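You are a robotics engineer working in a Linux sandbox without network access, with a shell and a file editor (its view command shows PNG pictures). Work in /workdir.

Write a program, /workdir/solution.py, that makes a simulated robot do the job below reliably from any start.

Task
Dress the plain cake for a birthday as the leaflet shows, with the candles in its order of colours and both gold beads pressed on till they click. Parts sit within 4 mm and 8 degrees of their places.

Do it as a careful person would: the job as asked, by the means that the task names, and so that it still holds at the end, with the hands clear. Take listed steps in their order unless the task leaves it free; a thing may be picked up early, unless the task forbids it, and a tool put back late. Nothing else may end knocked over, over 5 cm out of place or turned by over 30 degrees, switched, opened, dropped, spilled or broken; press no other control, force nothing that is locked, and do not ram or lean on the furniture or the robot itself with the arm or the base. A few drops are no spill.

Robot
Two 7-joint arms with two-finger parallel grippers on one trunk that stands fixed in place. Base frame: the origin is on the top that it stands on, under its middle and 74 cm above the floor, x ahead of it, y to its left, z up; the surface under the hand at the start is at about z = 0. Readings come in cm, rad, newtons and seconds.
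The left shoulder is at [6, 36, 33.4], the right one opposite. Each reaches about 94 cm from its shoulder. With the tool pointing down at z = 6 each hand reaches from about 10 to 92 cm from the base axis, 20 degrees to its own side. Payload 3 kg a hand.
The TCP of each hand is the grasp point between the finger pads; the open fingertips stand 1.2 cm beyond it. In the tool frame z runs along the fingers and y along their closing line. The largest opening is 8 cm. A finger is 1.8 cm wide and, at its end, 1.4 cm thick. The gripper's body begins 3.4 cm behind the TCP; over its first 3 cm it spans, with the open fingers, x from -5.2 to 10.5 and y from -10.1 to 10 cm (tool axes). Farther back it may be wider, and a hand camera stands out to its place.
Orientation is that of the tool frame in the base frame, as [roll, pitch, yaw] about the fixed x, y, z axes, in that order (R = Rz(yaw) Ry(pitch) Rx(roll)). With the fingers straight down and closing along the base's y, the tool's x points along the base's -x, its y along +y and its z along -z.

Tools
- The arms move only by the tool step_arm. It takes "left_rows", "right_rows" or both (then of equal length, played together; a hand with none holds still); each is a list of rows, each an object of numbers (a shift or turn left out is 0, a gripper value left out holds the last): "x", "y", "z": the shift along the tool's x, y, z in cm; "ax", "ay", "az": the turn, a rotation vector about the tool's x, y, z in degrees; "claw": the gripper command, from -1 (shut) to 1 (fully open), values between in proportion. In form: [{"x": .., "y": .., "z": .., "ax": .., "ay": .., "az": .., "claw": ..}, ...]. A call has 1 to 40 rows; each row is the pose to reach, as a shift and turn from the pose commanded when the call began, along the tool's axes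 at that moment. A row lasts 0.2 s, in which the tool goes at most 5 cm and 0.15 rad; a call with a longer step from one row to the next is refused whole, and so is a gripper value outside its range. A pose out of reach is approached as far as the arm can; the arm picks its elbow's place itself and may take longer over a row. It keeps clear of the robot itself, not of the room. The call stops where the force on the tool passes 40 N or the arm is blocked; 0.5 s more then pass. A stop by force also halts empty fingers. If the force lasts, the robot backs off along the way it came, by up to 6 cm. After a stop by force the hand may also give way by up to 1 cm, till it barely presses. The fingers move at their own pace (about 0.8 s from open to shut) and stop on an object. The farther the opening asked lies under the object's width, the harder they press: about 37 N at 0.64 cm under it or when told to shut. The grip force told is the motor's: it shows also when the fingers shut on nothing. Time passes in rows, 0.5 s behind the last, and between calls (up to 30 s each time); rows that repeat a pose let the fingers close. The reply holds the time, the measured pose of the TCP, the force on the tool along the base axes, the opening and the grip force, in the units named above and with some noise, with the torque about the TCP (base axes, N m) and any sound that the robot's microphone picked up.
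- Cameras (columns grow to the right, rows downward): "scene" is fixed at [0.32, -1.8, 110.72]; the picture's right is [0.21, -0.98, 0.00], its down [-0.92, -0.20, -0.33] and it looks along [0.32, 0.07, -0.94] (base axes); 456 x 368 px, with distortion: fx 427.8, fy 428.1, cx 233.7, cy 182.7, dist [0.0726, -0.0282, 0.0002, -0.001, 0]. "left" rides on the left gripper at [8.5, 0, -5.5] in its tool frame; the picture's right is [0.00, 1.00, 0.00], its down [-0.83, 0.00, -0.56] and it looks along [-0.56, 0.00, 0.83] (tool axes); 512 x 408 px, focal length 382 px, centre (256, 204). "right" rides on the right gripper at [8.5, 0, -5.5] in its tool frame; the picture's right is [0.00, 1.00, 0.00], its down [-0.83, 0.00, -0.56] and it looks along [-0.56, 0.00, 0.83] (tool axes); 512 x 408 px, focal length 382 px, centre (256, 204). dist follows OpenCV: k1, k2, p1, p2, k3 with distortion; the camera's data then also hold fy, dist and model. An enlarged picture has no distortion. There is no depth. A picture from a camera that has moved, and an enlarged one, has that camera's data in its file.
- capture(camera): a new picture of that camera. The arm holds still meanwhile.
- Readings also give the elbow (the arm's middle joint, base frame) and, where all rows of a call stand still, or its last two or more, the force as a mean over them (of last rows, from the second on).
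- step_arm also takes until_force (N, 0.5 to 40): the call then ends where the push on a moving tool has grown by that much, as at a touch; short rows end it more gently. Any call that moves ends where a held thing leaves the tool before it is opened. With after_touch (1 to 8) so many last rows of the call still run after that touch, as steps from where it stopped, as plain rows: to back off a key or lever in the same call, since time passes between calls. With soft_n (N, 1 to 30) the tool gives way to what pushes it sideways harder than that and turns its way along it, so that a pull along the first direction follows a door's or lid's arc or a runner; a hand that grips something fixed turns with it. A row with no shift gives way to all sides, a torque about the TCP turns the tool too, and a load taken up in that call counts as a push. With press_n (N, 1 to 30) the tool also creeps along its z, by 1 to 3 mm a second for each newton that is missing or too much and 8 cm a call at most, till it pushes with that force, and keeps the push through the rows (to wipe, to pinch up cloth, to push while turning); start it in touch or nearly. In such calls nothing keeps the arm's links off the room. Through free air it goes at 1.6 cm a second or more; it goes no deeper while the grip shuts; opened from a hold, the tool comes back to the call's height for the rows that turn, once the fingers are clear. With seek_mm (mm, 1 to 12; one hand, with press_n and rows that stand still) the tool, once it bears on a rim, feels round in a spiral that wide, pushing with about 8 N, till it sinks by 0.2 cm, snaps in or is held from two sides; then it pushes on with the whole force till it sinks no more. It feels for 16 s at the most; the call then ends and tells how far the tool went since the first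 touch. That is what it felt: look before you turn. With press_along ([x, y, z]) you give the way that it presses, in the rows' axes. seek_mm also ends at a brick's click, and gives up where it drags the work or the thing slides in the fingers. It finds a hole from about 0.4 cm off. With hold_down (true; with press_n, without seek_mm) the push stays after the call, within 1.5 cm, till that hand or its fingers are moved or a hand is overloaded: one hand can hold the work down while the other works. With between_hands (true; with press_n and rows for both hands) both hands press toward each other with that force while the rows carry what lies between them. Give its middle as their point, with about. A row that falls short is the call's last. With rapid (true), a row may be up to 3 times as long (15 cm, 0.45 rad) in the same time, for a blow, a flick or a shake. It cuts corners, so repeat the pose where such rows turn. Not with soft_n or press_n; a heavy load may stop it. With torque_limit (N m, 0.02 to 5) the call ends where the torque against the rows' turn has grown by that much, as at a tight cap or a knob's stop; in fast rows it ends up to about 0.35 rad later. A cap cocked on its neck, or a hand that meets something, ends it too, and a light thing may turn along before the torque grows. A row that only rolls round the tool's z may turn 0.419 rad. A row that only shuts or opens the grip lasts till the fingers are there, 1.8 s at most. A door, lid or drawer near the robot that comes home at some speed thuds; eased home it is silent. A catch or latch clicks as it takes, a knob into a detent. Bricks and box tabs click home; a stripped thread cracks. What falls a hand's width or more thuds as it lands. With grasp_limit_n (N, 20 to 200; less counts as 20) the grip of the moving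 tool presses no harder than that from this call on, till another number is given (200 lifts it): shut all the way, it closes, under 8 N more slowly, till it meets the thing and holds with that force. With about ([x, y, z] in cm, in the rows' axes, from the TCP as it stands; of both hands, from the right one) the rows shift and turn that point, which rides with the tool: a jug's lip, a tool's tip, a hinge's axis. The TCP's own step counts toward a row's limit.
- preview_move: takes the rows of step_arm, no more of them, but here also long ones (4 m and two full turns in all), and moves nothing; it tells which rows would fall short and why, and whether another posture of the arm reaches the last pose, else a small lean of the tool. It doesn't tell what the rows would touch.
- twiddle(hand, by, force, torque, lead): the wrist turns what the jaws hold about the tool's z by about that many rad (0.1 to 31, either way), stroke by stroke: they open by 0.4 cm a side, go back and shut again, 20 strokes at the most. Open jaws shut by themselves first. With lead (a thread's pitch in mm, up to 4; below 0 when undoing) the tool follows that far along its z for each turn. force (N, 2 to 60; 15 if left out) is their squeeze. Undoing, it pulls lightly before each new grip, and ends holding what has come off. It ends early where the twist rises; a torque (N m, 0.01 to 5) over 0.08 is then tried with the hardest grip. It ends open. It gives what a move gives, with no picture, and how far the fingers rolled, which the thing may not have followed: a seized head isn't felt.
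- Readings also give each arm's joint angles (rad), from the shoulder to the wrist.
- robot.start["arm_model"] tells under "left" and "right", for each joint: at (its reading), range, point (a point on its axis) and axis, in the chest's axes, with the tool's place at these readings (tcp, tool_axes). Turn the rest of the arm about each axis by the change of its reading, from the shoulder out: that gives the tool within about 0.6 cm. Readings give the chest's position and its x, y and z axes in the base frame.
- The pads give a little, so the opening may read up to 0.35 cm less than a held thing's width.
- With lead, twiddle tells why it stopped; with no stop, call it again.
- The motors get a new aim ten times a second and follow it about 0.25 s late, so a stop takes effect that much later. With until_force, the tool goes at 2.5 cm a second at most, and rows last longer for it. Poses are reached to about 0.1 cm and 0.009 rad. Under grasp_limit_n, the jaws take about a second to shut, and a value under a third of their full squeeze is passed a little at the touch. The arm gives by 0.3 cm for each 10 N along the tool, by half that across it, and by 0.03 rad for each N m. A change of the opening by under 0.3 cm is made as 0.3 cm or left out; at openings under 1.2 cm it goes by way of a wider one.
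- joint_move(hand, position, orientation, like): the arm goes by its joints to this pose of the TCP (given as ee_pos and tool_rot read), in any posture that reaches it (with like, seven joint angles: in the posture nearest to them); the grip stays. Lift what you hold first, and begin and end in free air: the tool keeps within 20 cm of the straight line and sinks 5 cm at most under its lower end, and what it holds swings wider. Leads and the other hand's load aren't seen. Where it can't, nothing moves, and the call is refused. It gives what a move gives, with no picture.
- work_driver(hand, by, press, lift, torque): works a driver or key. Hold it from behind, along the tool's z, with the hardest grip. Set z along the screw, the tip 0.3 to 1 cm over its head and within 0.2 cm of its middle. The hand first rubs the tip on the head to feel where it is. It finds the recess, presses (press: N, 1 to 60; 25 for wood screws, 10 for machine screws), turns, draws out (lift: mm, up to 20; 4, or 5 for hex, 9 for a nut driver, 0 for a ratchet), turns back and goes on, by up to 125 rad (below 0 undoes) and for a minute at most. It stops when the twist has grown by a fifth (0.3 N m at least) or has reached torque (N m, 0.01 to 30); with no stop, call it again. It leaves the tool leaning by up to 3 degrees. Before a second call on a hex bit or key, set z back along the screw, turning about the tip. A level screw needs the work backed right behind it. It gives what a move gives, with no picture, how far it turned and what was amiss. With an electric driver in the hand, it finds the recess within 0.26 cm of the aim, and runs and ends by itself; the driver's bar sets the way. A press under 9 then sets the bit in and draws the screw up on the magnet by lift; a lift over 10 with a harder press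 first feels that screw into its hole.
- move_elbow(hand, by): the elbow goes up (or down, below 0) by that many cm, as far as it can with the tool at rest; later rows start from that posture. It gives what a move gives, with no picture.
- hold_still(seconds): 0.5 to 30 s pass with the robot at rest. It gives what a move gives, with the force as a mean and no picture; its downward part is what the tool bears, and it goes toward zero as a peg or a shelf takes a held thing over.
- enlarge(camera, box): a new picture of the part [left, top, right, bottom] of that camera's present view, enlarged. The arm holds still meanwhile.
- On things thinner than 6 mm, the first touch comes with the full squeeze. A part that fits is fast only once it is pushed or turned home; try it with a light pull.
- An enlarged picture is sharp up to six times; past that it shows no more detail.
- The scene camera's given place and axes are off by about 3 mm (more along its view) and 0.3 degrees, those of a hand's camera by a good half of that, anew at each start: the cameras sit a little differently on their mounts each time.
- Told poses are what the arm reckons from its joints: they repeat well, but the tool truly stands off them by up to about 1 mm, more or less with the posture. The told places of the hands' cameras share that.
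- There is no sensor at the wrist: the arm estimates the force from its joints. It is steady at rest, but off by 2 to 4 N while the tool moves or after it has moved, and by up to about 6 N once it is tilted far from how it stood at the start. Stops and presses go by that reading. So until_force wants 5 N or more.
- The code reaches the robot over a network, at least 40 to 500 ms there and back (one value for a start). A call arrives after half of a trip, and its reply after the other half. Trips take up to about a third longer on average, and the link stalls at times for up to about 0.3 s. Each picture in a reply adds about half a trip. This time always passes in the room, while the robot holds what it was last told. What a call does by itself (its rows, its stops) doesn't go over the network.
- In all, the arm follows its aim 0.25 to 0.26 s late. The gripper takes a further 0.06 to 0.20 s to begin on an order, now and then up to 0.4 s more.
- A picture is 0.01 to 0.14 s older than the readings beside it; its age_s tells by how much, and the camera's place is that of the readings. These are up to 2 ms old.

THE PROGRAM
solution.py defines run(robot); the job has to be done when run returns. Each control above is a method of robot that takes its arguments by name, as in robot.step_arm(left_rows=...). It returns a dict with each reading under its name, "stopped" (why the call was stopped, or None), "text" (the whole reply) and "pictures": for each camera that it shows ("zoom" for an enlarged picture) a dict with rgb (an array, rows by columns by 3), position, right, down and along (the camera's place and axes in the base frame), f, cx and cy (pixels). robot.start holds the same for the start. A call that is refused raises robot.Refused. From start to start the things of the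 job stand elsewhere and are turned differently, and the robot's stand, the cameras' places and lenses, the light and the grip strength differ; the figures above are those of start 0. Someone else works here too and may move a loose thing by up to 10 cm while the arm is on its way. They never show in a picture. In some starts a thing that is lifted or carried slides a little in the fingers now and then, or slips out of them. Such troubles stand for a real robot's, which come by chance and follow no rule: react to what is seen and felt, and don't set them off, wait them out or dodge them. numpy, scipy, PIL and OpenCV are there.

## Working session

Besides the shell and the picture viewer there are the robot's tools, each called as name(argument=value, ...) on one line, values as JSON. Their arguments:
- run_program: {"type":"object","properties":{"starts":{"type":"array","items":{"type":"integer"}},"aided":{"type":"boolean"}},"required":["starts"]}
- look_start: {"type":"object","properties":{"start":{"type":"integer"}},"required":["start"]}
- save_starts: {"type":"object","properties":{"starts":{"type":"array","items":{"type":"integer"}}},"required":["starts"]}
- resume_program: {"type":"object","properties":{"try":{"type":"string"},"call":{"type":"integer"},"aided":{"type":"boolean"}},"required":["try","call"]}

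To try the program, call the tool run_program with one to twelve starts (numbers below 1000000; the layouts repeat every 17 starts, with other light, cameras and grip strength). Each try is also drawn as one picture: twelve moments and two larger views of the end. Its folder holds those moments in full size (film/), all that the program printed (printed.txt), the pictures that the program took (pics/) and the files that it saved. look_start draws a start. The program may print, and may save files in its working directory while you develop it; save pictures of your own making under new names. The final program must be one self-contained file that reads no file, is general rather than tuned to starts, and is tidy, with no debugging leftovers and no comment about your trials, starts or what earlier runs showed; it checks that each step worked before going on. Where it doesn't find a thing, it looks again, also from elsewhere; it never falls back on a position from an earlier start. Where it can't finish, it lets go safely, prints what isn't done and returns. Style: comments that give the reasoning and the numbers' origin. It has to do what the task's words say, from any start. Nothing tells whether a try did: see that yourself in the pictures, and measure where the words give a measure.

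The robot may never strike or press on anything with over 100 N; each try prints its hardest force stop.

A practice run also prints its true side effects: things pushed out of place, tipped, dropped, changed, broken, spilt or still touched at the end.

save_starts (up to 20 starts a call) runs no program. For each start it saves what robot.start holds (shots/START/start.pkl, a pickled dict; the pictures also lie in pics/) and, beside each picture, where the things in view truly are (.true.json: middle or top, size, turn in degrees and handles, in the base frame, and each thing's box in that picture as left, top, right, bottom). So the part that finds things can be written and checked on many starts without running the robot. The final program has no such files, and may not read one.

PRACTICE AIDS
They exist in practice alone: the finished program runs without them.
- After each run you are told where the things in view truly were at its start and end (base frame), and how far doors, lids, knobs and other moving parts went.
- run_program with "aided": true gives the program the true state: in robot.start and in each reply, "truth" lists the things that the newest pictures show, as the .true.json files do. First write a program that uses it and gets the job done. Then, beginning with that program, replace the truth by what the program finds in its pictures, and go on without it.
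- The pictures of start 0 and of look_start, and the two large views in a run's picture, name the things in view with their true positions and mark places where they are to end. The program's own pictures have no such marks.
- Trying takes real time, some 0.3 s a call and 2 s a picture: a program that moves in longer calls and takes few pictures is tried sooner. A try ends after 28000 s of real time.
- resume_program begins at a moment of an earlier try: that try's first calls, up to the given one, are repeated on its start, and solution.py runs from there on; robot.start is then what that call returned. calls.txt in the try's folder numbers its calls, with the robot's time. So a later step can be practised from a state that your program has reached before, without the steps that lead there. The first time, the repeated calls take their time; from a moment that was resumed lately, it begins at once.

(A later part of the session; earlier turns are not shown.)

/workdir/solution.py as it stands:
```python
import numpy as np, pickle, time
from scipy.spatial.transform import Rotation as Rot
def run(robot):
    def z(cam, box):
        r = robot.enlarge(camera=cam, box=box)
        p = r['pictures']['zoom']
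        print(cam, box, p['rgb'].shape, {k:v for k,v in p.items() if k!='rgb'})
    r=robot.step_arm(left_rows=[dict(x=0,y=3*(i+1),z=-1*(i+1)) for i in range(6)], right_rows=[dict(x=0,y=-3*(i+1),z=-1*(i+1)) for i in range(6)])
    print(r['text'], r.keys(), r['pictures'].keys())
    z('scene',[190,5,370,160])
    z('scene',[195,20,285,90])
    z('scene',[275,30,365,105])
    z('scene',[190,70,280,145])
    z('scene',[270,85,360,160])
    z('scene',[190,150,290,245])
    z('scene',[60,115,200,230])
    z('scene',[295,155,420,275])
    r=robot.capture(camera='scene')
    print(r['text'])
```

run_program(starts=[0], aided=true)

```text
start 0: the program ran to its end; ended at 5 s after 10 calls; force stops 0; side effects: none; picture: runs/003_start0/film.png
truly, at the start (base frame, cm): iced plain cake middle [33.9, 4.0, 3.8], turned -179.0 degrees; candle holder middle [42.9, 35.9, 1.9], turned -160.0 degrees; red candle middle [38.5, 27.1, 4.4], turned -90.0 degrees; candle holder middle [45.7, 39.6, 2.7], turned -57.0 degrees; yellow candle middle [38.5, 40.3, 4.4], turned -90.0 degrees; candle holder middle [29.2, 48.9, 1.9], turned -16.0 degrees; green candle middle [38.5, 22.7, 4.4], turned -90.0 degrees; candle holder middle [32.0, 24.9, 1.9], turned 97.0 degrees; blue candle middle [38.5, 31.5, 4.4], turned -90.0 degrees; candle holder middle [46.3, 23.3, 2.7], turned -150.0 degrees; purple candle middle [38.5, 35.9, 4.4], turned -90.0 degrees; banner pole middle [43.3, -19.6, 8.4], turned -83.0 degrees; banner pole middle [44.6, -29.6, 8.4], turned -83.0 degrees; birthday banner middle [31.2, -35.1, 2.3], turned 15.0 degrees; pole bead middle [20.5, -20.1, 0.9], turned 62.0 degrees; pole bead middle [46.7, -39.4, 0.9], turned 80.0 degrees
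truly, at the end (base frame, cm): iced plain cake middle [33.9, 4.0, 3.8], turned -179.0 degrees; candle holder middle [42.9, 35.9, 1.9], turned -160.0 degrees; red candle middle [38.5, 27.1, 4.4], turned -90.0 degrees; candle holder middle [45.7, 39.6, 2.7], turned -57.0 degrees; yellow candle middle [38.5, 40.3, 4.4], turned -90.0 degrees; candle holder middle [29.2, 48.9, 1.9], turned -16.0 degrees; green candle middle [38.5, 22.7, 4.4], turned -90.0 degrees; candle holder middle [32.0, 24.9, 1.9], turned 97.0 degrees; blue candle middle [38.5, 31.5, 4.4], turned -90.0 degrees; candle holder middle [46.3, 23.3, 2.7], turned -150.0 degrees; purple candle middle [38.5, 35.9, 4.4], turned -90.0 degrees; banner pole middle [43.3, -19.6, 8.4], turned -83.0 degrees; banner pole middle [44.6, -29.6, 8.4], turned -83.0 degrees; birthday banner middle [31.2, -35.1, 2.3], turned 15.0 degrees; pole bead middle [20.5, -20.1, 0.9], turned 62.0 degrees; pole bead middle [46.7, -39.4, 0.9], turned 80.0 degrees
rot', 'right_wrist_force', 'right_moment', 'right_gripper_width', 'right_grasp_force', 'right_joint angles', 'right_elbow', "left joints allow a turn about the tool's z of", "right joints allow a turn about the tool's z of", 'chest position', 'chest axes', 'truth', 'pictures']) dict_keys([])
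scene [190, 5, 370, 160] (373, 456, 3) {'position': array([  0.32,  -1.8 , 110.72]), 'right': array([ 0.2137, -0.9769,  0.    ]), 'down': array([-0.9225, -0.2018, -0.3291]), 'along': array([ 0.3215,  0.0703, -0.9443]), 'f': 1042.1, 'cx': 116.1, 'cy': 427.4, 'age_s': 0.097}
scene [195, 20, 285, 90] (373, 456, 3) {'position': array([  0.32,  -1.8 , 110.72]), 'right': array([ 0.2137, -0.9769,  0.    ]), 'down': array([-0.9225, -0.2018, -0.3291]), 'along': array([ 0.3215,  0.0703, -0.9443]), 'f': 2176.0, 'cx': 195.7, 'cy': 830.3, 'age_s': 0.109}
scene [275, 30, 365, 105] (373, 456, 3) {'position': array([  0.32,  -1.8 , 110.72]), 'right': array([ 0.2137, -0.9769,  0.    ]), 'down': array([-0.9225, -0.2018, -0.3291]), 'along': array([ 0.3215,  0.0703, -0.9443]), 'f': 2147.1, 'cx': -202.1, 'cy': 759.2, 'age_s': 0.117}
scene [190, 70, 280, 145] (373, 456, 3) {'position': array([  0.32,  -1.8 , 110.72]), 'right': array([ 0.2137, -0.9769,  0.    ]), 'down': array([-0.9225, -0.2018, -0.3291]), 'along': array([ 0.3215,  0.0703, -0.9443]), 'f': 2140.1, 'cx': 221.2, 'cy': 560.5, 'age_s': 0.106}
scene [270, 85, 360, 160] (373, 456, 3) {'position': array([  0.32,  -1.8 , 110.72]), 'right': array([ 0.2137, -0.9769,  0.    ]), 'down': array([-0.9225, -0.2018, -0.3291]), 'along': array([ 0.3215,  0.0703, -0.9443]), 'f': 2133.1, 'cx': -175.6, 'cy': 485.0, 'age_s': 0.108}
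scene [190, 150, 290, 245] (373, 456, 3) {'position': array([  0.32,  -1.8 , 110.72]), 'right': array([ 0.2137, -0.9769,  0.    ]), 'down': array([-0.9225, -0.2018, -0.3291]), 'along': array([ 0.3215,  0.0703, -0.9443]), 'f': 1681.6, 'cx': 203.2, 'cy': 128.2, 'age_s': 0.11}
scene [60, 115, 200, 230] (373, 456, 3) {'position': array([  0.32,  -1.8 , 110.72]), 'right': array([ 0.2137, -0.9769,  0.    ]), 'down': array([-0.9225, -0.2018, -0.3291]), 'along': array([ 0.3215,  0.0703, -0.9443]), 'f': 1389.8, 'cx': 561.2, 'cy': 219.2, 'age_s': 0.109}
scene [295, 155, 420, 275] (373, 456, 3) {'position': array([  0.32,  -1.8 , 110.72]), 'right': array([ 0.2137, -0.9769,  0.    ]), 'down': array([-0.9225, -0.2018, -0.3291]), 'along': array([ 0.3215,  0.0703, -0.9443]), 'f': 1334.0, 'cx': -154.5, 'cy': 86.0, 'age_s': 0.097}
taken
```

```bash
cd /workdir; ls -R runs/003_start0; head -c 2500 runs/003_start0/printed.txt; cat runs/003_start0/calls.txt; cat > mont.py <<'EOF'
import sys,cv2,numpy as np
def mont(ims,out,cols=3,scale=1.0):
    ims=[cv2.imread(f) if isinstance(f,str) else f for f in ims]
    if scale!=1: ims=[cv2.resize(i,None,fx=scale,fy=scale,interpolation=cv2.INTER_CUBIC if scale>1 else cv2.INTER_AREA) for i in ims]
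    h=max(i.shape[0] for i in ims); w=max(i.shape[1] for i in ims)
    rows=(len(ims)+cols-1)//cols
    M=np.zeros((rows*h,cols*w,3),np.uint8)
    for k,i in enumerate(ims):
        M[k//cols*h:k//cols*h+i.shape[0],k%cols*w:k%cols*w+i.shape[1]]=i
    cv2.imwrite(out,M)
if __name__=='__main__':
    out,cols,scale=sys.argv[1],int(sys.argv[2]),float(sys.argv[3])
    mont(sys.argv[4:],out,cols,scale)
EOF
python3 mont.py v/a.png 2 1.6 runs/003_start0/pics/00[3-6]_zoom.png;  python3 mont.py v/b.png 2 1.6 runs/003_start0/pics/00[2789]_zoom.png
```

```text
runs/003_start0:
calls.txt
film
film.png
pics
printed.txt
solution.py

runs/003_start0/film:
00_0s.png
01_0s.png
02_0s.png
03_4s.png
04_4s.png
05_4s.png
06_4s.png
07_4s.png
08_4s.png
09_5s.png
10_5s.png
11_5s.png

runs/003_start0/pics:
000_left.json
000_left.png
000_right.json
000_right.png
000_scene.json
000_scene.png
002_zoom.json
002_zoom.png
003_zoom.json
003_zoom.png
004_zoom.json
004_zoom.png
005_zoom.json
005_zoom.png
006_zoom.json
006_zoom.png
007_zoom.json
007_zoom.png
008_zoom.json
008_zoom.png
009_zoom.json
009_zoom.png
010_scene.json
010_scene.png
time: 1.8
left_ee_pos: [49.75, 42.46, 38.79]
left_tool_rot: [-3.14, 0.0, -3.141]
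left_wrist_force: [-1.8, -0.7, -2.4]
left_moment: [0.2, -0.18, 0.21]
left_gripper_width: 7.99
left_grasp_force: 0.1
left_joint angles: [-0.021, -0.36, -0.113, 2.304, -0.04, 1.197, -0.112]
left_elbow: [2.5, 36.91, 65.9]
right_ee_pos: [54.33, -40.67, 38.94]
right_tool_rot: [3.14, 0.0, -3.14]
right_wrist_force: [-1.8, 1.8, 1.0]
right_moment: [-0.27, -0.08, 0.0]
right_gripper_width: 7.99
right_grasp_force: 0.0
right_joint angles: [0.019, -0.225, -0.106, 2.171, -0.023, 1.196, -0.079]
right_elbow: [6.89, -36.89, 65.99]
left joints allow a turn about the tool's z of: [4.363, -2.269]
right joints allow a turn about the tool's z of: [2.094, -3.665]
chest position: [-0.0, -0.01, 33.38]
chest axes: [[1.0, 0.0, 0.0], [0.0, 1.0, 0.0], [0.0, 0.0, 1.0]] dict_keys(['stopped', 'text', 'time', 'left_ee_pos', 'left_tool_rot', 'left_wrist_force', 'left_moment', 'left_gripper_width', 'left_grasp_force', 'left_joint angles', 'left_elbow', 'right_ee_pos', 'right_tool_rot', 'right_wrist_force', 'right_moment', 'right_gripper_width', 'right_grasp_force', 'right_joint angles', 'right_elbow', "left joints allow a turn about the tool's z of", "right joints allow a turn about the tool's z of", 'chest position', 'chest axes', 'truth', 'pictures']) dict_keys([])
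scene [190, 5, 370, 160] (373, 456, 3) {'position': array([  0.32,  -1.8 , 110.72]), 'right': array([ 0.2137, -0.9769,  0.    ]), 'down': array([-0.9225, -0.2018, -0.3291]), 'along': array([ 0.3215,  0.0703, -0.9443]), 'f': 1042.1, 'cx': 116.1, 'cy': 427.4, 'age_s': 0.097}
scene [195, 20, 285, 90] (373, 456, 3) {'position': array([  0.32,  -1.8 , 110.72]), 'right': array([ 0.2137, -0.9769,  0.    ]), 'down': array([-0.9225, -0.2018, -0.3291]), 'along': array([ 0.3215,  0.0703, -0.9443]), 'f': 2176.0, 'cx': 195.7, 'cy': 830.3, 'age_s': 0.109}
scene [275, 30, 365, 105] (373, 456, 3) {'position': array([  0.32,  -1.8 , 110.72]), 'right': array([ 0.2137, -0.9769,  0.    ]), 'down': array([-0.9225, -0.2018, -0.3291]), 'along': array([ 0.3215,  0.0703, -0.9443]), 'f': 2147.1, 'cx': -202.1, 'cy': 759.2, 'age_s': 0.117}
scene [190, 70, 280, 145] (373, 456, 3) {'position': array([  0.32,  -1.8 , 110.72]), 'right': array([ 0.2137, -0.9769,  0.    ]), 'down': array([-0.9225, -0.2018, -0.3291]), 'along': array([ 0.3215,  0.0703, -0.9443]), 'f': 2140.1, 'cx': 221.2, 'cy': 560.5, 'age_s': 0.106}
scene [270, 85, 360, 160] (373, 456, 3) {'position': array([  0.32, 1 1.8 s step_arm
2 2.0 s enlarge
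3 2.3 s enlarge
4 2.6 s enlarge
5 2.9 s enlarge
6 3.2 s enlarge
7 3.5 s enlarge
8 3.8 s enlarge
9 4.0 s enlarge
10 4.3 s capture
```

View /workdir/v/a.png

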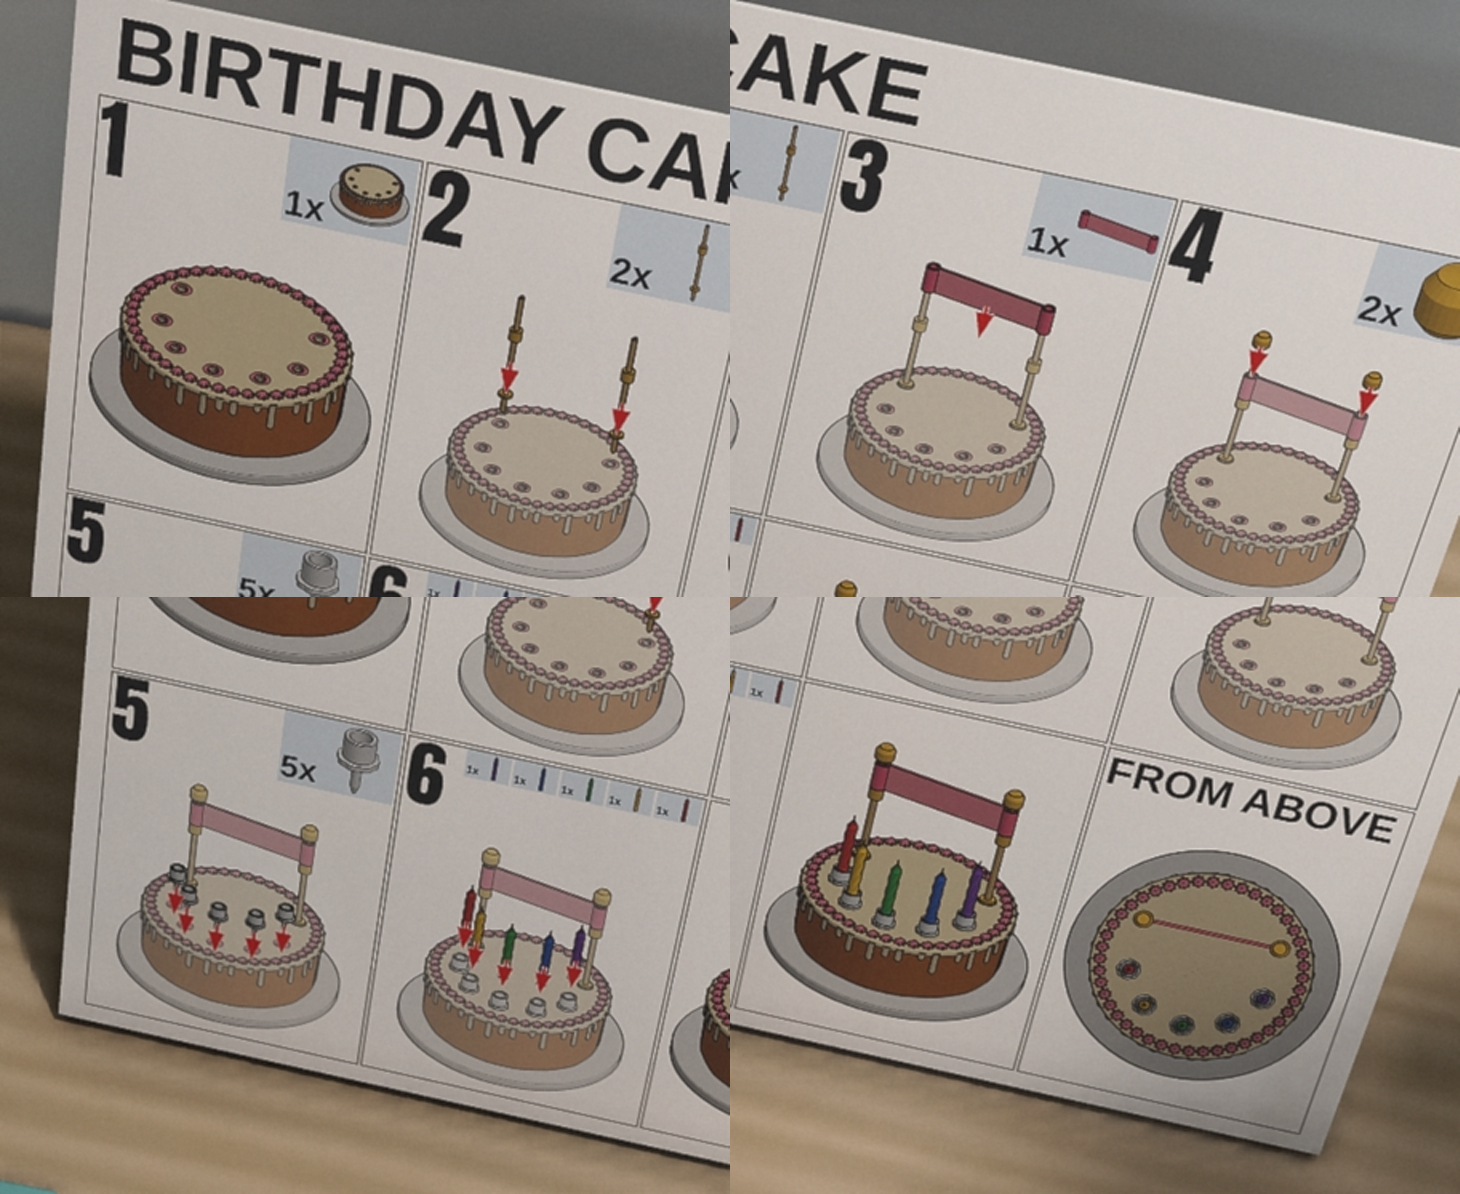

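View /workdir/v/b.png

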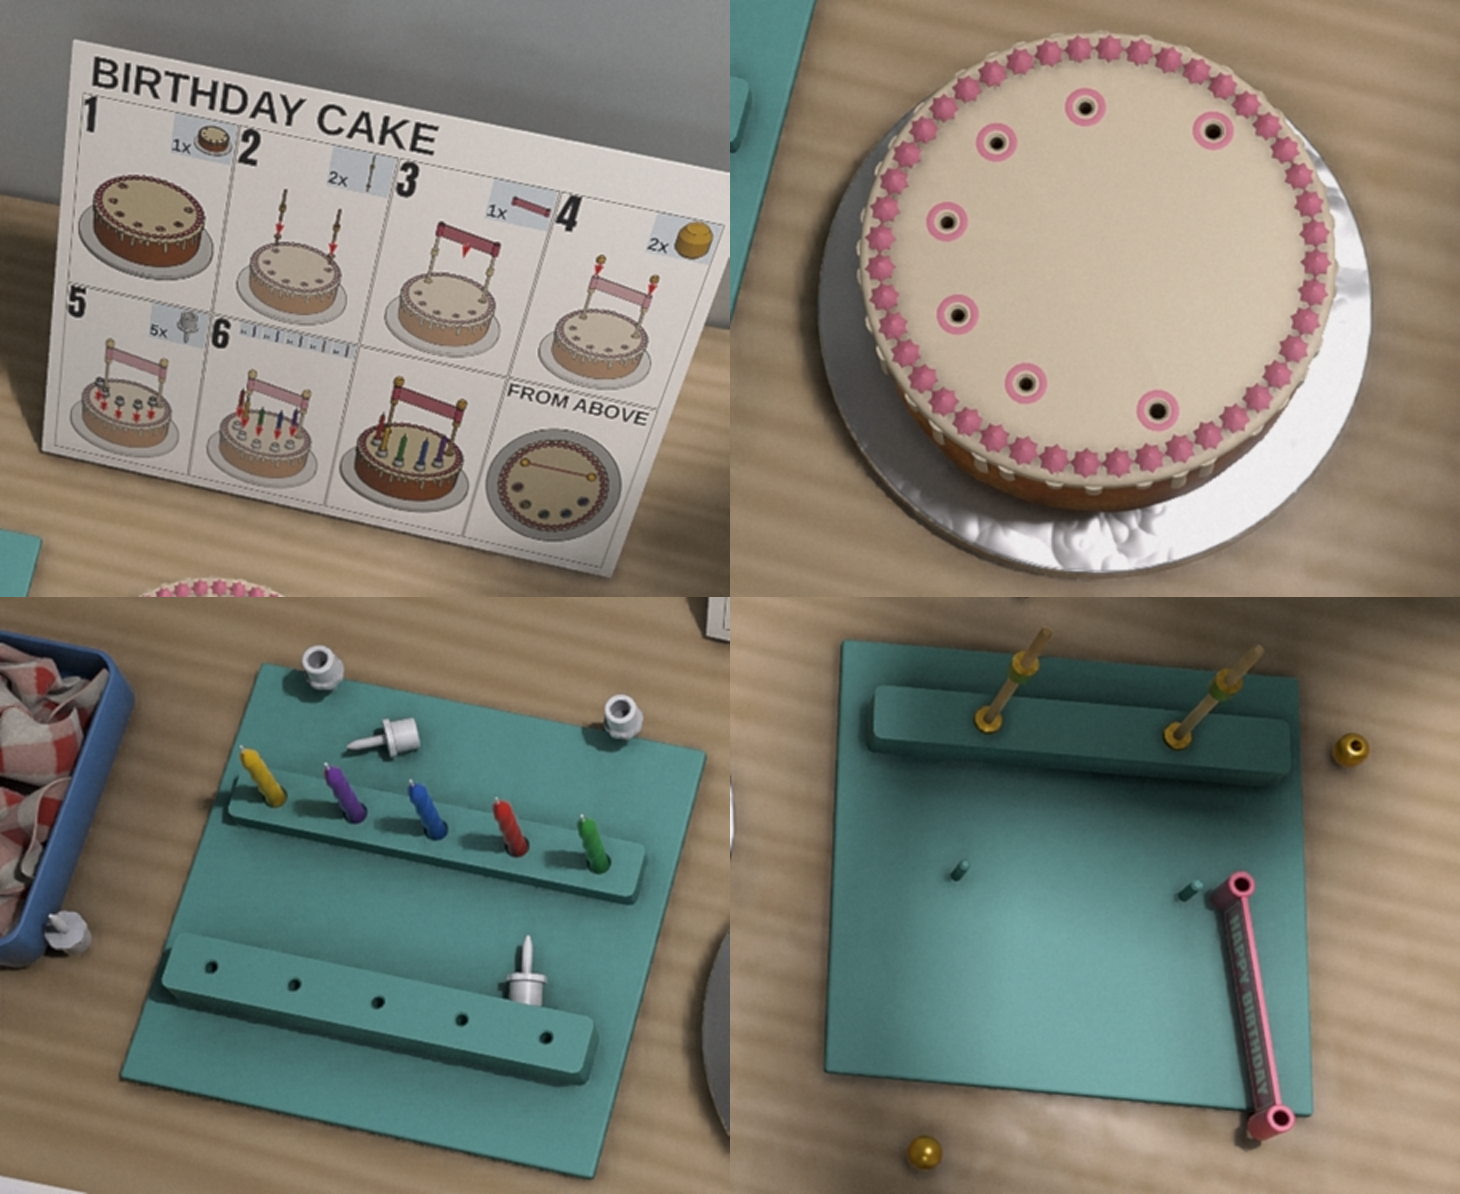

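```bash
cd /workdir; mkdir -p dev; cat > dev/base0.py <<'EOF'
import numpy as np, pickle, time, os, sys
from scipy.spatial.transform import Rotation as Rot
np.set_printoptions(precision=3, suppress=True, linewidth=150)
def unit(v):
    v=np.asarray(v,float); return v/np.linalg.norm(v)
def tool_rot(yaw, pitch):
    """yaw 0: camera on the robot's side; pitch>0: fingers lean toward the direction the camera looks"""
    R0=np.diag([-1.,1,-1])
    return Rot.from_euler('z',yaw,degrees=True).as_matrix()@Rot.from_euler('y',-pitch,degrees=True).as_matrix()@R0
CAMP=np.array([8.5,0,-5.5]); CAMA=unit([-0.5625,0,0.8268])
class Arm:
    def __init__(s,robot,side):
        s.r=robot; s.side=side; s.read(robot.start); s.cp,s.cR=s.p.copy(),s.R.copy()
    def read(s,r):
        s.p=np.array(r[s.side+'_ee_pos'],float); s.R=Rot.from_euler('xyz',r[s.side+'_tool_rot']).as_matrix()
        s.q=np.array(r[s.side+'_joint angles']); s.F=np.array(r[s.side+'_wrist_force']); s.w=r[s.side+'_gripper_width']; s.last=r
    def go(s,p=None,R=None,claw=None,step=4.0,hold=0,**kw):
        p=s.cp if p is None else np.array(p,float); R=s.cR if R is None else R
        d=s.cR.T@(p-s.cp); rv=Rot.from_matrix(s.cR.T@R).as_rotvec()
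        n=int(max(1,np.ceil(np.linalg.norm(d)/step),np.ceil(np.linalg.norm(rv)/0.13)))
        rows=[]
        for i in list(range(1,n+1))+[n]*hold:
            a=d*i/n; b=np.degrees(rv)*i/n
            row=dict(x=a[0],y=a[1],z=a[2],ax=b[0],ay=b[1],az=b[2]); row={k:float(v) for k,v in row.items()}
            if claw is not None: row['claw']=claw
            rows.append(row)
        r=s.r.step_arm(**{s.side+'_rows':rows},**kw); s.read(r)
        s.cp,s.cR=p.copy(),R.copy()
        print(s.side,'go',p,'err',s.p-p,'rot',np.degrees(Rot.from_matrix(s.R@R.T).as_rotvec()),'F',s.F,'w',s.w,'stop',r['stopped'],'t',r['time'])
        if r['stopped']: s.cp,s.cR=s.p.copy(),s.R.copy()
        return r
    def look(s,target,yaw,pitch,dist):
        R=tool_rot(yaw,pitch)
        return s.go(np.array(target)-R@(CAMP+CAMA*dist),R,hold=1)
    def cap(s): return s.r.capture(camera=s.side)['pictures'][s.side]
    def zoom(s,k,c=(256,204)):
        return s.r.enlarge(camera=s.side,box=[int(c[0]-256/k),int(c[1]-204/k),int(c[0]+256/k),int(c[1]+204/k)])['pictures']['zoom']
EOF
cat dev/base0.py > solution.py; cat >> solution.py <<'EOF'
def run(robot):
    print(os.getcwd(), os.path.exists('/workdir/dev'))
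    L=Arm(robot,'left'); Rr=Arm(robot,'right')
    Rr.go([45,-35,40]); L.go([45,35,40])
    L.look([34,33,0],0,-30,45); L.cap()
    Rr.look([33,-28,0],0,-30,45); Rr.cap()
    # side views of parts
    Rr.look([43.3,-19.6,9],0,35,24); Rr.cap(); Rr.zoom(2,(256,110)); Rr.zoom(2,(256,290))
    Rr.look([43.3,-19.6,9],0,0,30)
    Rr.look([31.2,-35.1,2.3],-75,15,24); Rr.cap(); Rr.zoom(1.6)
    Rr.look([31.2,-35.1,2.3],-75,-30,22); Rr.zoom(1.6)
    Rr.look([20.5,-20.1,0.9],-75,20,20); Rr.zoom(5)
    Rr.look([35,-30,10],-75,0,30)
    Rr.look([46.7,-39.4,0.9],-75,0,28); Rr.zoom(6)
    Rr.look([46.7,-39.4,0.9],-75,-33,28); Rr.zoom(6)
    Rr.go([40,-40,40],tool_rot(0,0))
    L.look([46.3,23.3,2.7],-60,20,25); L.zoom(5)
    L.look([46.3,23.3,2.7],-60,-33,25); L.zoom(6)
    L.look([42.9,35.9,1.9],-60,-33,25); L.zoom(5)
    L.look([38.5,31.5,4.4],0,25,22); L.cap(); L.zoom(2.5)
    L.look([33.9,4.0,7.5],-60,-30,26); L.cap(); L.zoom(3)
    L.look([33.9,4.0,5.5],-60,25,30); L.cap()
EOF
```

```text
(no output)
```

run_program(starts=[0], aided=true)

```text
start 0: the program ran to its end; ended at 45 s after 38 calls; force stops 0; side effects: none; picture: runs/004_start0/film.png
truly, at the start (base frame, cm): iced plain cake middle [33.9, 4.0, 3.8], turned -179.0 degrees; candle holder middle [42.9, 35.9, 1.9], turned -160.0 degrees; red candle middle [38.5, 27.1, 4.4], turned -90.0 degrees; candle holder middle [45.7, 39.6, 2.7], turned -57.0 degrees; yellow candle middle [38.5, 40.3, 4.4], turned -90.0 degrees; candle holder middle [29.2, 48.9, 1.9], turned -16.0 degrees; green candle middle [38.5, 22.7, 4.4], turned -90.0 degrees; candle holder middle [32.0, 24.9, 1.9], turned 97.0 degrees; blue candle middle [38.5, 31.5, 4.4], turned -90.0 degrees; candle holder middle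 [46.3, 23.3, 2.7], turned -150.0 degrees; purple candle middle [38.5, 35.9, 4.4], turned -90.0 degrees; banner pole middle [43.3, -19.6, 8.4], turned -83.0 degrees; banner pole middle [44.6, -29.6, 8.4], turned -83.0 degrees; birthday banner middle [31.2, -35.1, 2.3], turned 15.0 degrees; pole bead middle [20.5, -20.1, 0.9], turned 62.0 degrees; pole bead middle [46.7, -39.4, 0.9], turned 80.0 degrees
truly, at the end (base frame, cm): iced plain cake middle [33.9, 4.0, 3.8], turned -179.0 degrees; candle holder middle [46.3, 23.3, 2.7], turned -150.0 degrees; banner pole middle [52.2, -25.0, 8.4], turned -34.0 degrees; banner pole middle [57.7, -33.4, 8.4], turned -49.0 degrees; birthday banner middle [47.6, -44.4, 2.3], turned 39.0 degrees; pole bead middle [20.5, -20.1, 0.9], turned 62.0 degrees; pole bead middle [52.3, -46.8, 0.9], turned 128.0 degrees; candle board middle [34.5, 31.5, 1.6], turned -90.0 degrees; banner board middle [49.0, -33.0, 1.6], turned -57.0 degrees; birthday cake leaflet middle [64.5, -0.2, 13.4], turned -87.0 degrees; checked tea towel middle [35.7, 57.4, 2.2], its own corners [[27.4, 64.6, 0.5], [27.4, 51.4, 0.5], [42.9, 50.6, 4.0], [39.9, 64.6, 0.6]], 21% lying open; small blue tray middle [35.5, 57.5, 2.0], turned -90.0 degrees
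/workdir/runs/004_start0 True
right go [ 45. -35.  40.] err [ 0.02 -0.05 -0.02] rot [0. 0. 0.] F [-2.   1.8  1.1] w 7.99 stop None t 2.4
left go [45. 35. 40.] err [ 0.    0.04 -0.03] rot [-0.182 -0.115 -0.   ] F [-1.6 -1.3 -2.2] w 7.99 stop None t 3.9
left go [35.293 33.    35.864] err [0.037 0.01  0.046] rot [ 0.178 -0.206 -0.137] F [-0.6 -0.2 -0.3] w 7.99 stop None t 5.8
right go [ 34.293 -28.     35.864] err [ 0.047 -0.01   0.006] rot [ 0.029  0.08  -0.108] F [ 0.3 -1.8  1.4] w 7.99 stop None t 8.8
right go [ 30.977 -19.6    17.881] err [ 0.943 -2.38   5.009] rot [-0.011 17.926  0.214] F [ 0.  -0.2  1.4] w 7.99 stop None t 11.8
right go [ 34.925 -19.6    28.304] err [-1.445 -2.28  -3.414] rot [ 0.025 -8.995  0.025] F [-0.2 -0.5  0.5] w 7.99 stop None t 13.7
right go [ 28.989 -26.849  14.86 ] err [3.181 2.229 4.6  ] rot [ 2.191 -0.431 46.445] F [-0.5  1.4  1. ] w 7.99 stop None t 15.4
right go [ 31.974 -37.987  15.227] err [ 1.116 12.867  4.253] rot [-30.686 -26.38   43.887] F [-0.8  0.7  1.8] w 7.99 stop None t 16.9
right go [ 18.854 -13.958  10.33 ] err [ 13.366 -10.992   7.99 ] rot [ 7.521  3.674 46.379] F [1.3 2.3 2.2] w 7.99 stop None t 18.1
right go [ 32.832 -21.91   29.304] err [ 0.498 -2.83  -9.784] rot [-7.639 -8.198 46.22 ] F [-1.3  0.4  0. ] w 7.99 stop None t 19.2
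right go [ 44.824 -32.397  18.55 ] err [ 6.066  8.427 -5.77 ] rot [-9.763 -6.806 45.524] F [-9.8  2.  28.4] w 7.99 stop None t 21.9
right go [ 47.614 -42.812  19.651] err [12.316 13.902 -4.831] rot [-7.691 -8.199 45.792] F [-2.9  0.8  2.4] w 7.99 stop None t 24.1
right go [ 40. -40.  40.] err [ 9.11  8.77 -6.31] rot [-7.358 -8.124 46.389] F [ 1.  -0.1  0.5] w 7.99 stop None t 27.2
left go [41.092 32.32  15.053] err [ 0.058 -0.01  -0.003] rot [-0.139  0.019 -0.054] F [-0.9 -1.4 -0.4] w 7.99 stop None t 30.4
left go [48.099 20.185 18.452] err [ 0.011 -0.045  0.028] rot [-0.108 -0.151  0.157] F [-0.1  0.5 -2.7] w 7.99 stop None t 33.1
left go [44.699 32.785 17.652] err [-0.009 -0.005 -0.022] rot [-0.207 -0.209  0.214] F [ 1.1 -1.  -3.3] w 7.99 stop None t 35.2
left go [29.625 31.5   14.263] err [5.505 0.45  1.227] rot [ 10.762  19.203 -19.802] F [-0.3 -1.3 -2. ] w 7.99 stop None t 38.1
left go [35.247  1.667 24.416] err [-3.107 -1.377 -5.246] rot [ 10.882  19.28  -20.07 ] F [ 0.5  0.4 -3.9] w 7.99 stop None t 41.9
left go [26.026 17.639 19.456] err [2.314 1.361 0.404] rot [ 10.861  18.843 -20.051] F [-1.  -2.5 -1.5] w 7.99 stop None t 44.9
```

```bash
cd /workdir; ls runs/004_start0/pics | grep png | tr '\n' ' '; P=runs/004_start0/pics; python3 mont.py v/a.png 3 1 $P/004_left.png $P/006_right.png $P/008_right.png $P/009_zoom.png $P/010_zoom.png $P/027_zoom.png $P/029_zoom.png $P/031_zoom.png $P/033_left.png $P/036_left.png $P/038_left.png $P/013_right.png
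```

```text
000_left.png 000_right.png 000_scene.png 005_left.png 007_right.png 010_right.png 011_zoom.png 012_zoom.png 015_right.png 016_zoom.png 019_zoom.png 021_zoom.png 025_zoom.png 027_zoom.png 031_zoom.png 034_zoom.png 036_zoom.png 038_left.png 040_zoom.png 042_left.png 043_zoom.png 046_left.png [ WARN:0@0.010] global loadsave.cpp:275 findDecoder imread_('runs/004_start0/pics/004_left.png'): can't open/read file: check file path/integrity
[ WARN:0@0.010] global loadsave.cpp:275 findDecoder imread_('runs/004_start0/pics/006_right.png'): can't open/read file: check file path/integrity
[ WARN:0@0.010] global loadsave.cpp:275 findDecoder imread_('runs/004_start0/pics/008_right.png'): can't open/read file: check file path/integrity
[ WARN:0@0.010] global loadsave.cpp:275 findDecoder imread_('runs/004_start0/pics/009_zoom.png'): can't open/read file: check file path/integrity
[ WARN:0@0.010] global loadsave.cpp:275 findDecoder imread_('runs/004_start0/pics/010_zoom.png'): can't open/read file: check file path/integrity
[ WARN:0@0.017] global loadsave.cpp:275 findDecoder imread_('runs/004_start0/pics/029_zoom.png'): can't open/read file: check file path/integrity
[ WARN:0@0.022] global loadsave.cpp:275 findDecoder imread_('runs/004_start0/pics/033_left.png'): can't open/read file: check file path/integrity
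[ WARN:0@0.022] global loadsave.cpp:275 findDecoder imread_('runs/004_start0/pics/036_left.png'): can't open/read file: check file path/integrity
[ WARN:0@0.028] global loadsave.cpp:275 findDecoder imread_('runs/004_start0/pics/013_right.png'): can't open/read file: check file path/integrity
Traceback (most recent call last):
  File "/workdir/mont.py", line 13, in <module>
    mont(sys.argv[4:],out,cols,scale)
    ~~~~^^^^^^^^^^^^^^^^^^^^^^^^^^^^^
  File "/workdir/mont.py", line 5, in mont
    h=max(i.shape[0] for i in ims); w=max(i.shape[1] for i in ims)
  File "/workdir/mont.py", line 5, in <genexpr>
    h=max(i.shape[0] for i in ims); w=max(i.shape[1] for i in ims)
          ^^^^^^^
AttributeError: 'NoneType' object has no attribute 'shape'
```

View /workdir/v/a.png

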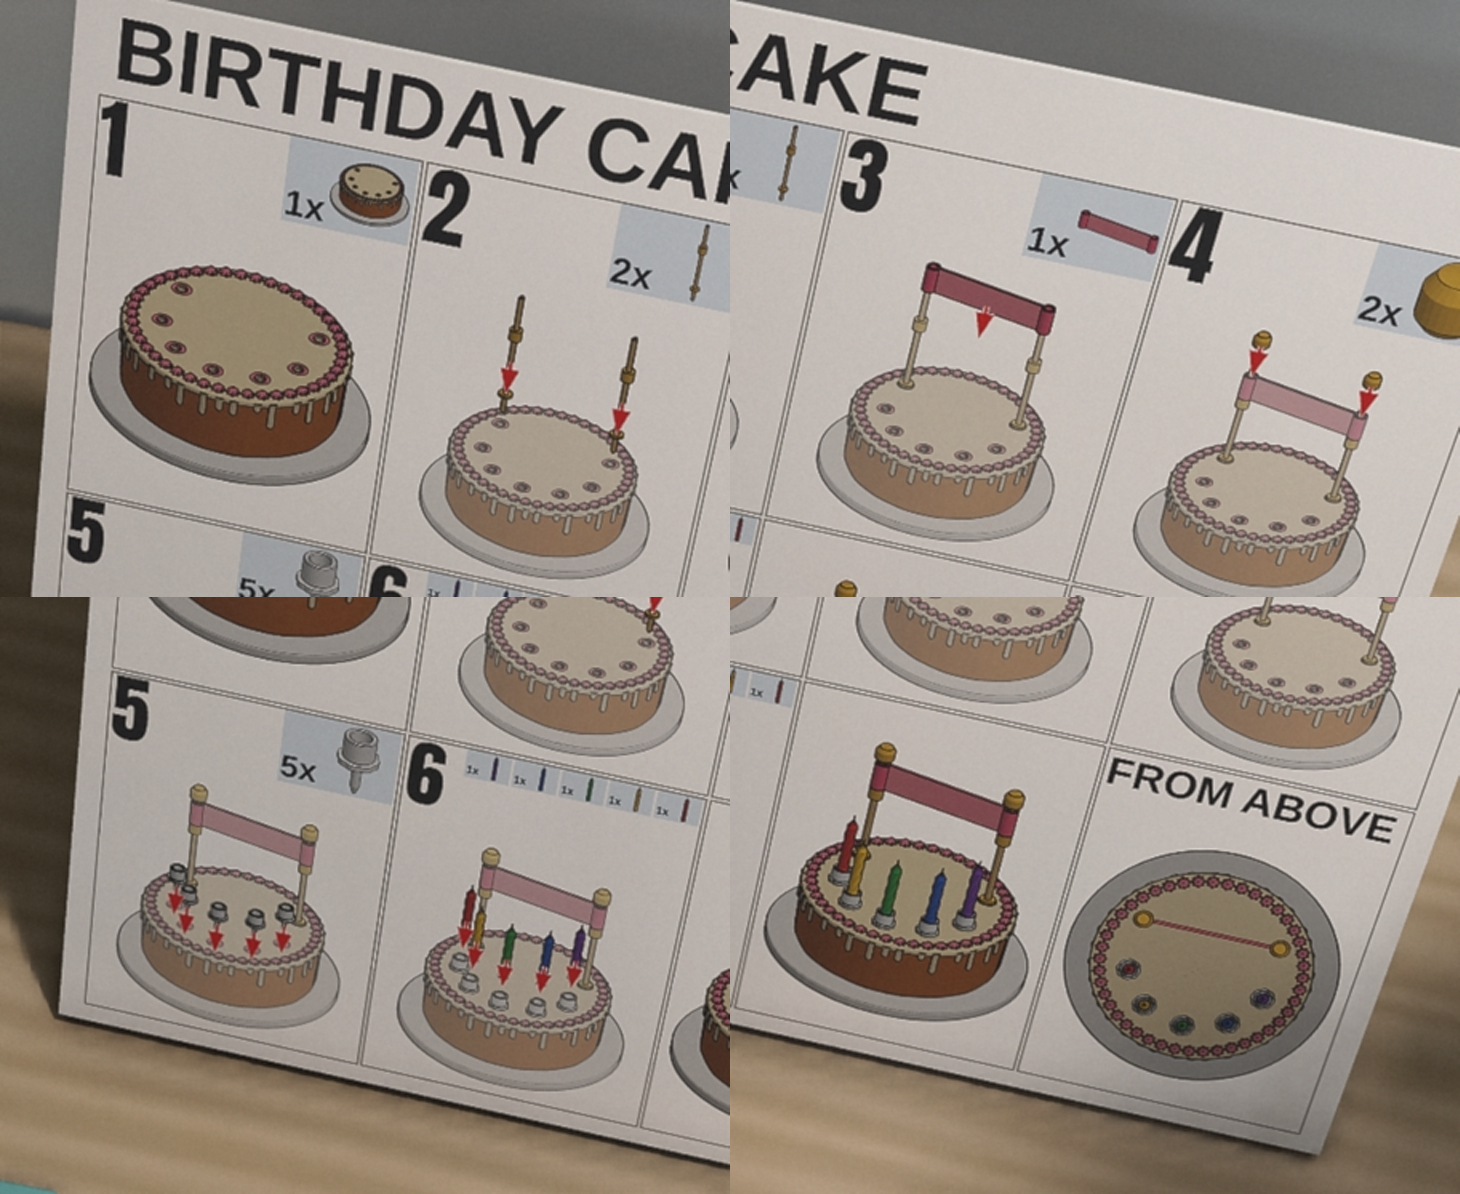

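View /workdir/runs/004_start0/film.png

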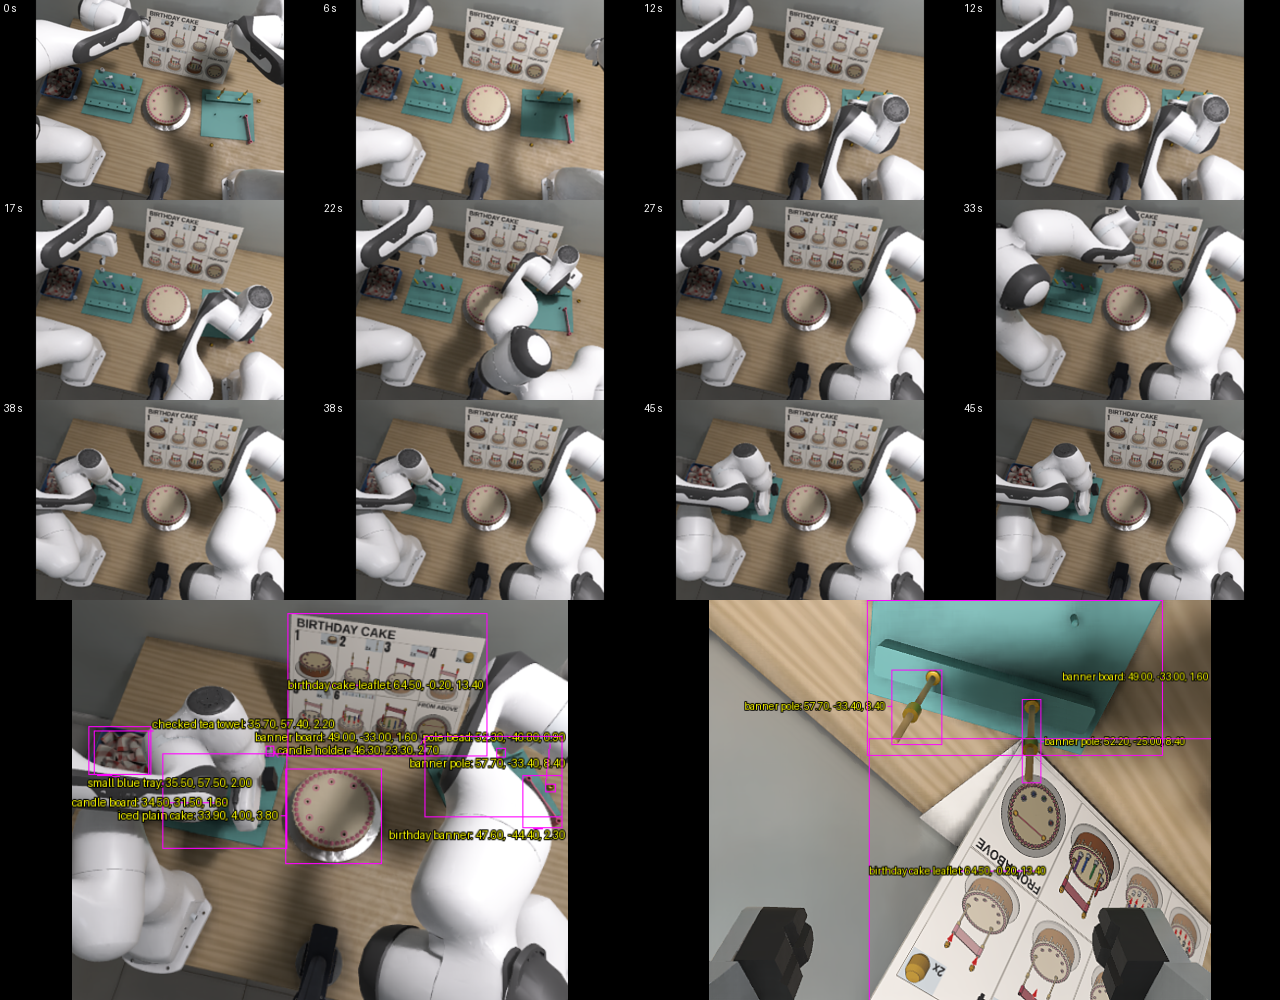

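```bash
cd /workdir; P=runs/004_start0/pics; python3 mont.py v/a.png 3 1 $P/005_left.png $P/007_right.png $P/010_right.png $P/011_zoom.png $P/012_zoom.png $P/031_zoom.png $P/034_zoom.png $P/036_zoom.png $P/038_left.png $P/040_zoom.png $P/042_left.png $P/046_left.png
```

```text
(no output)
```

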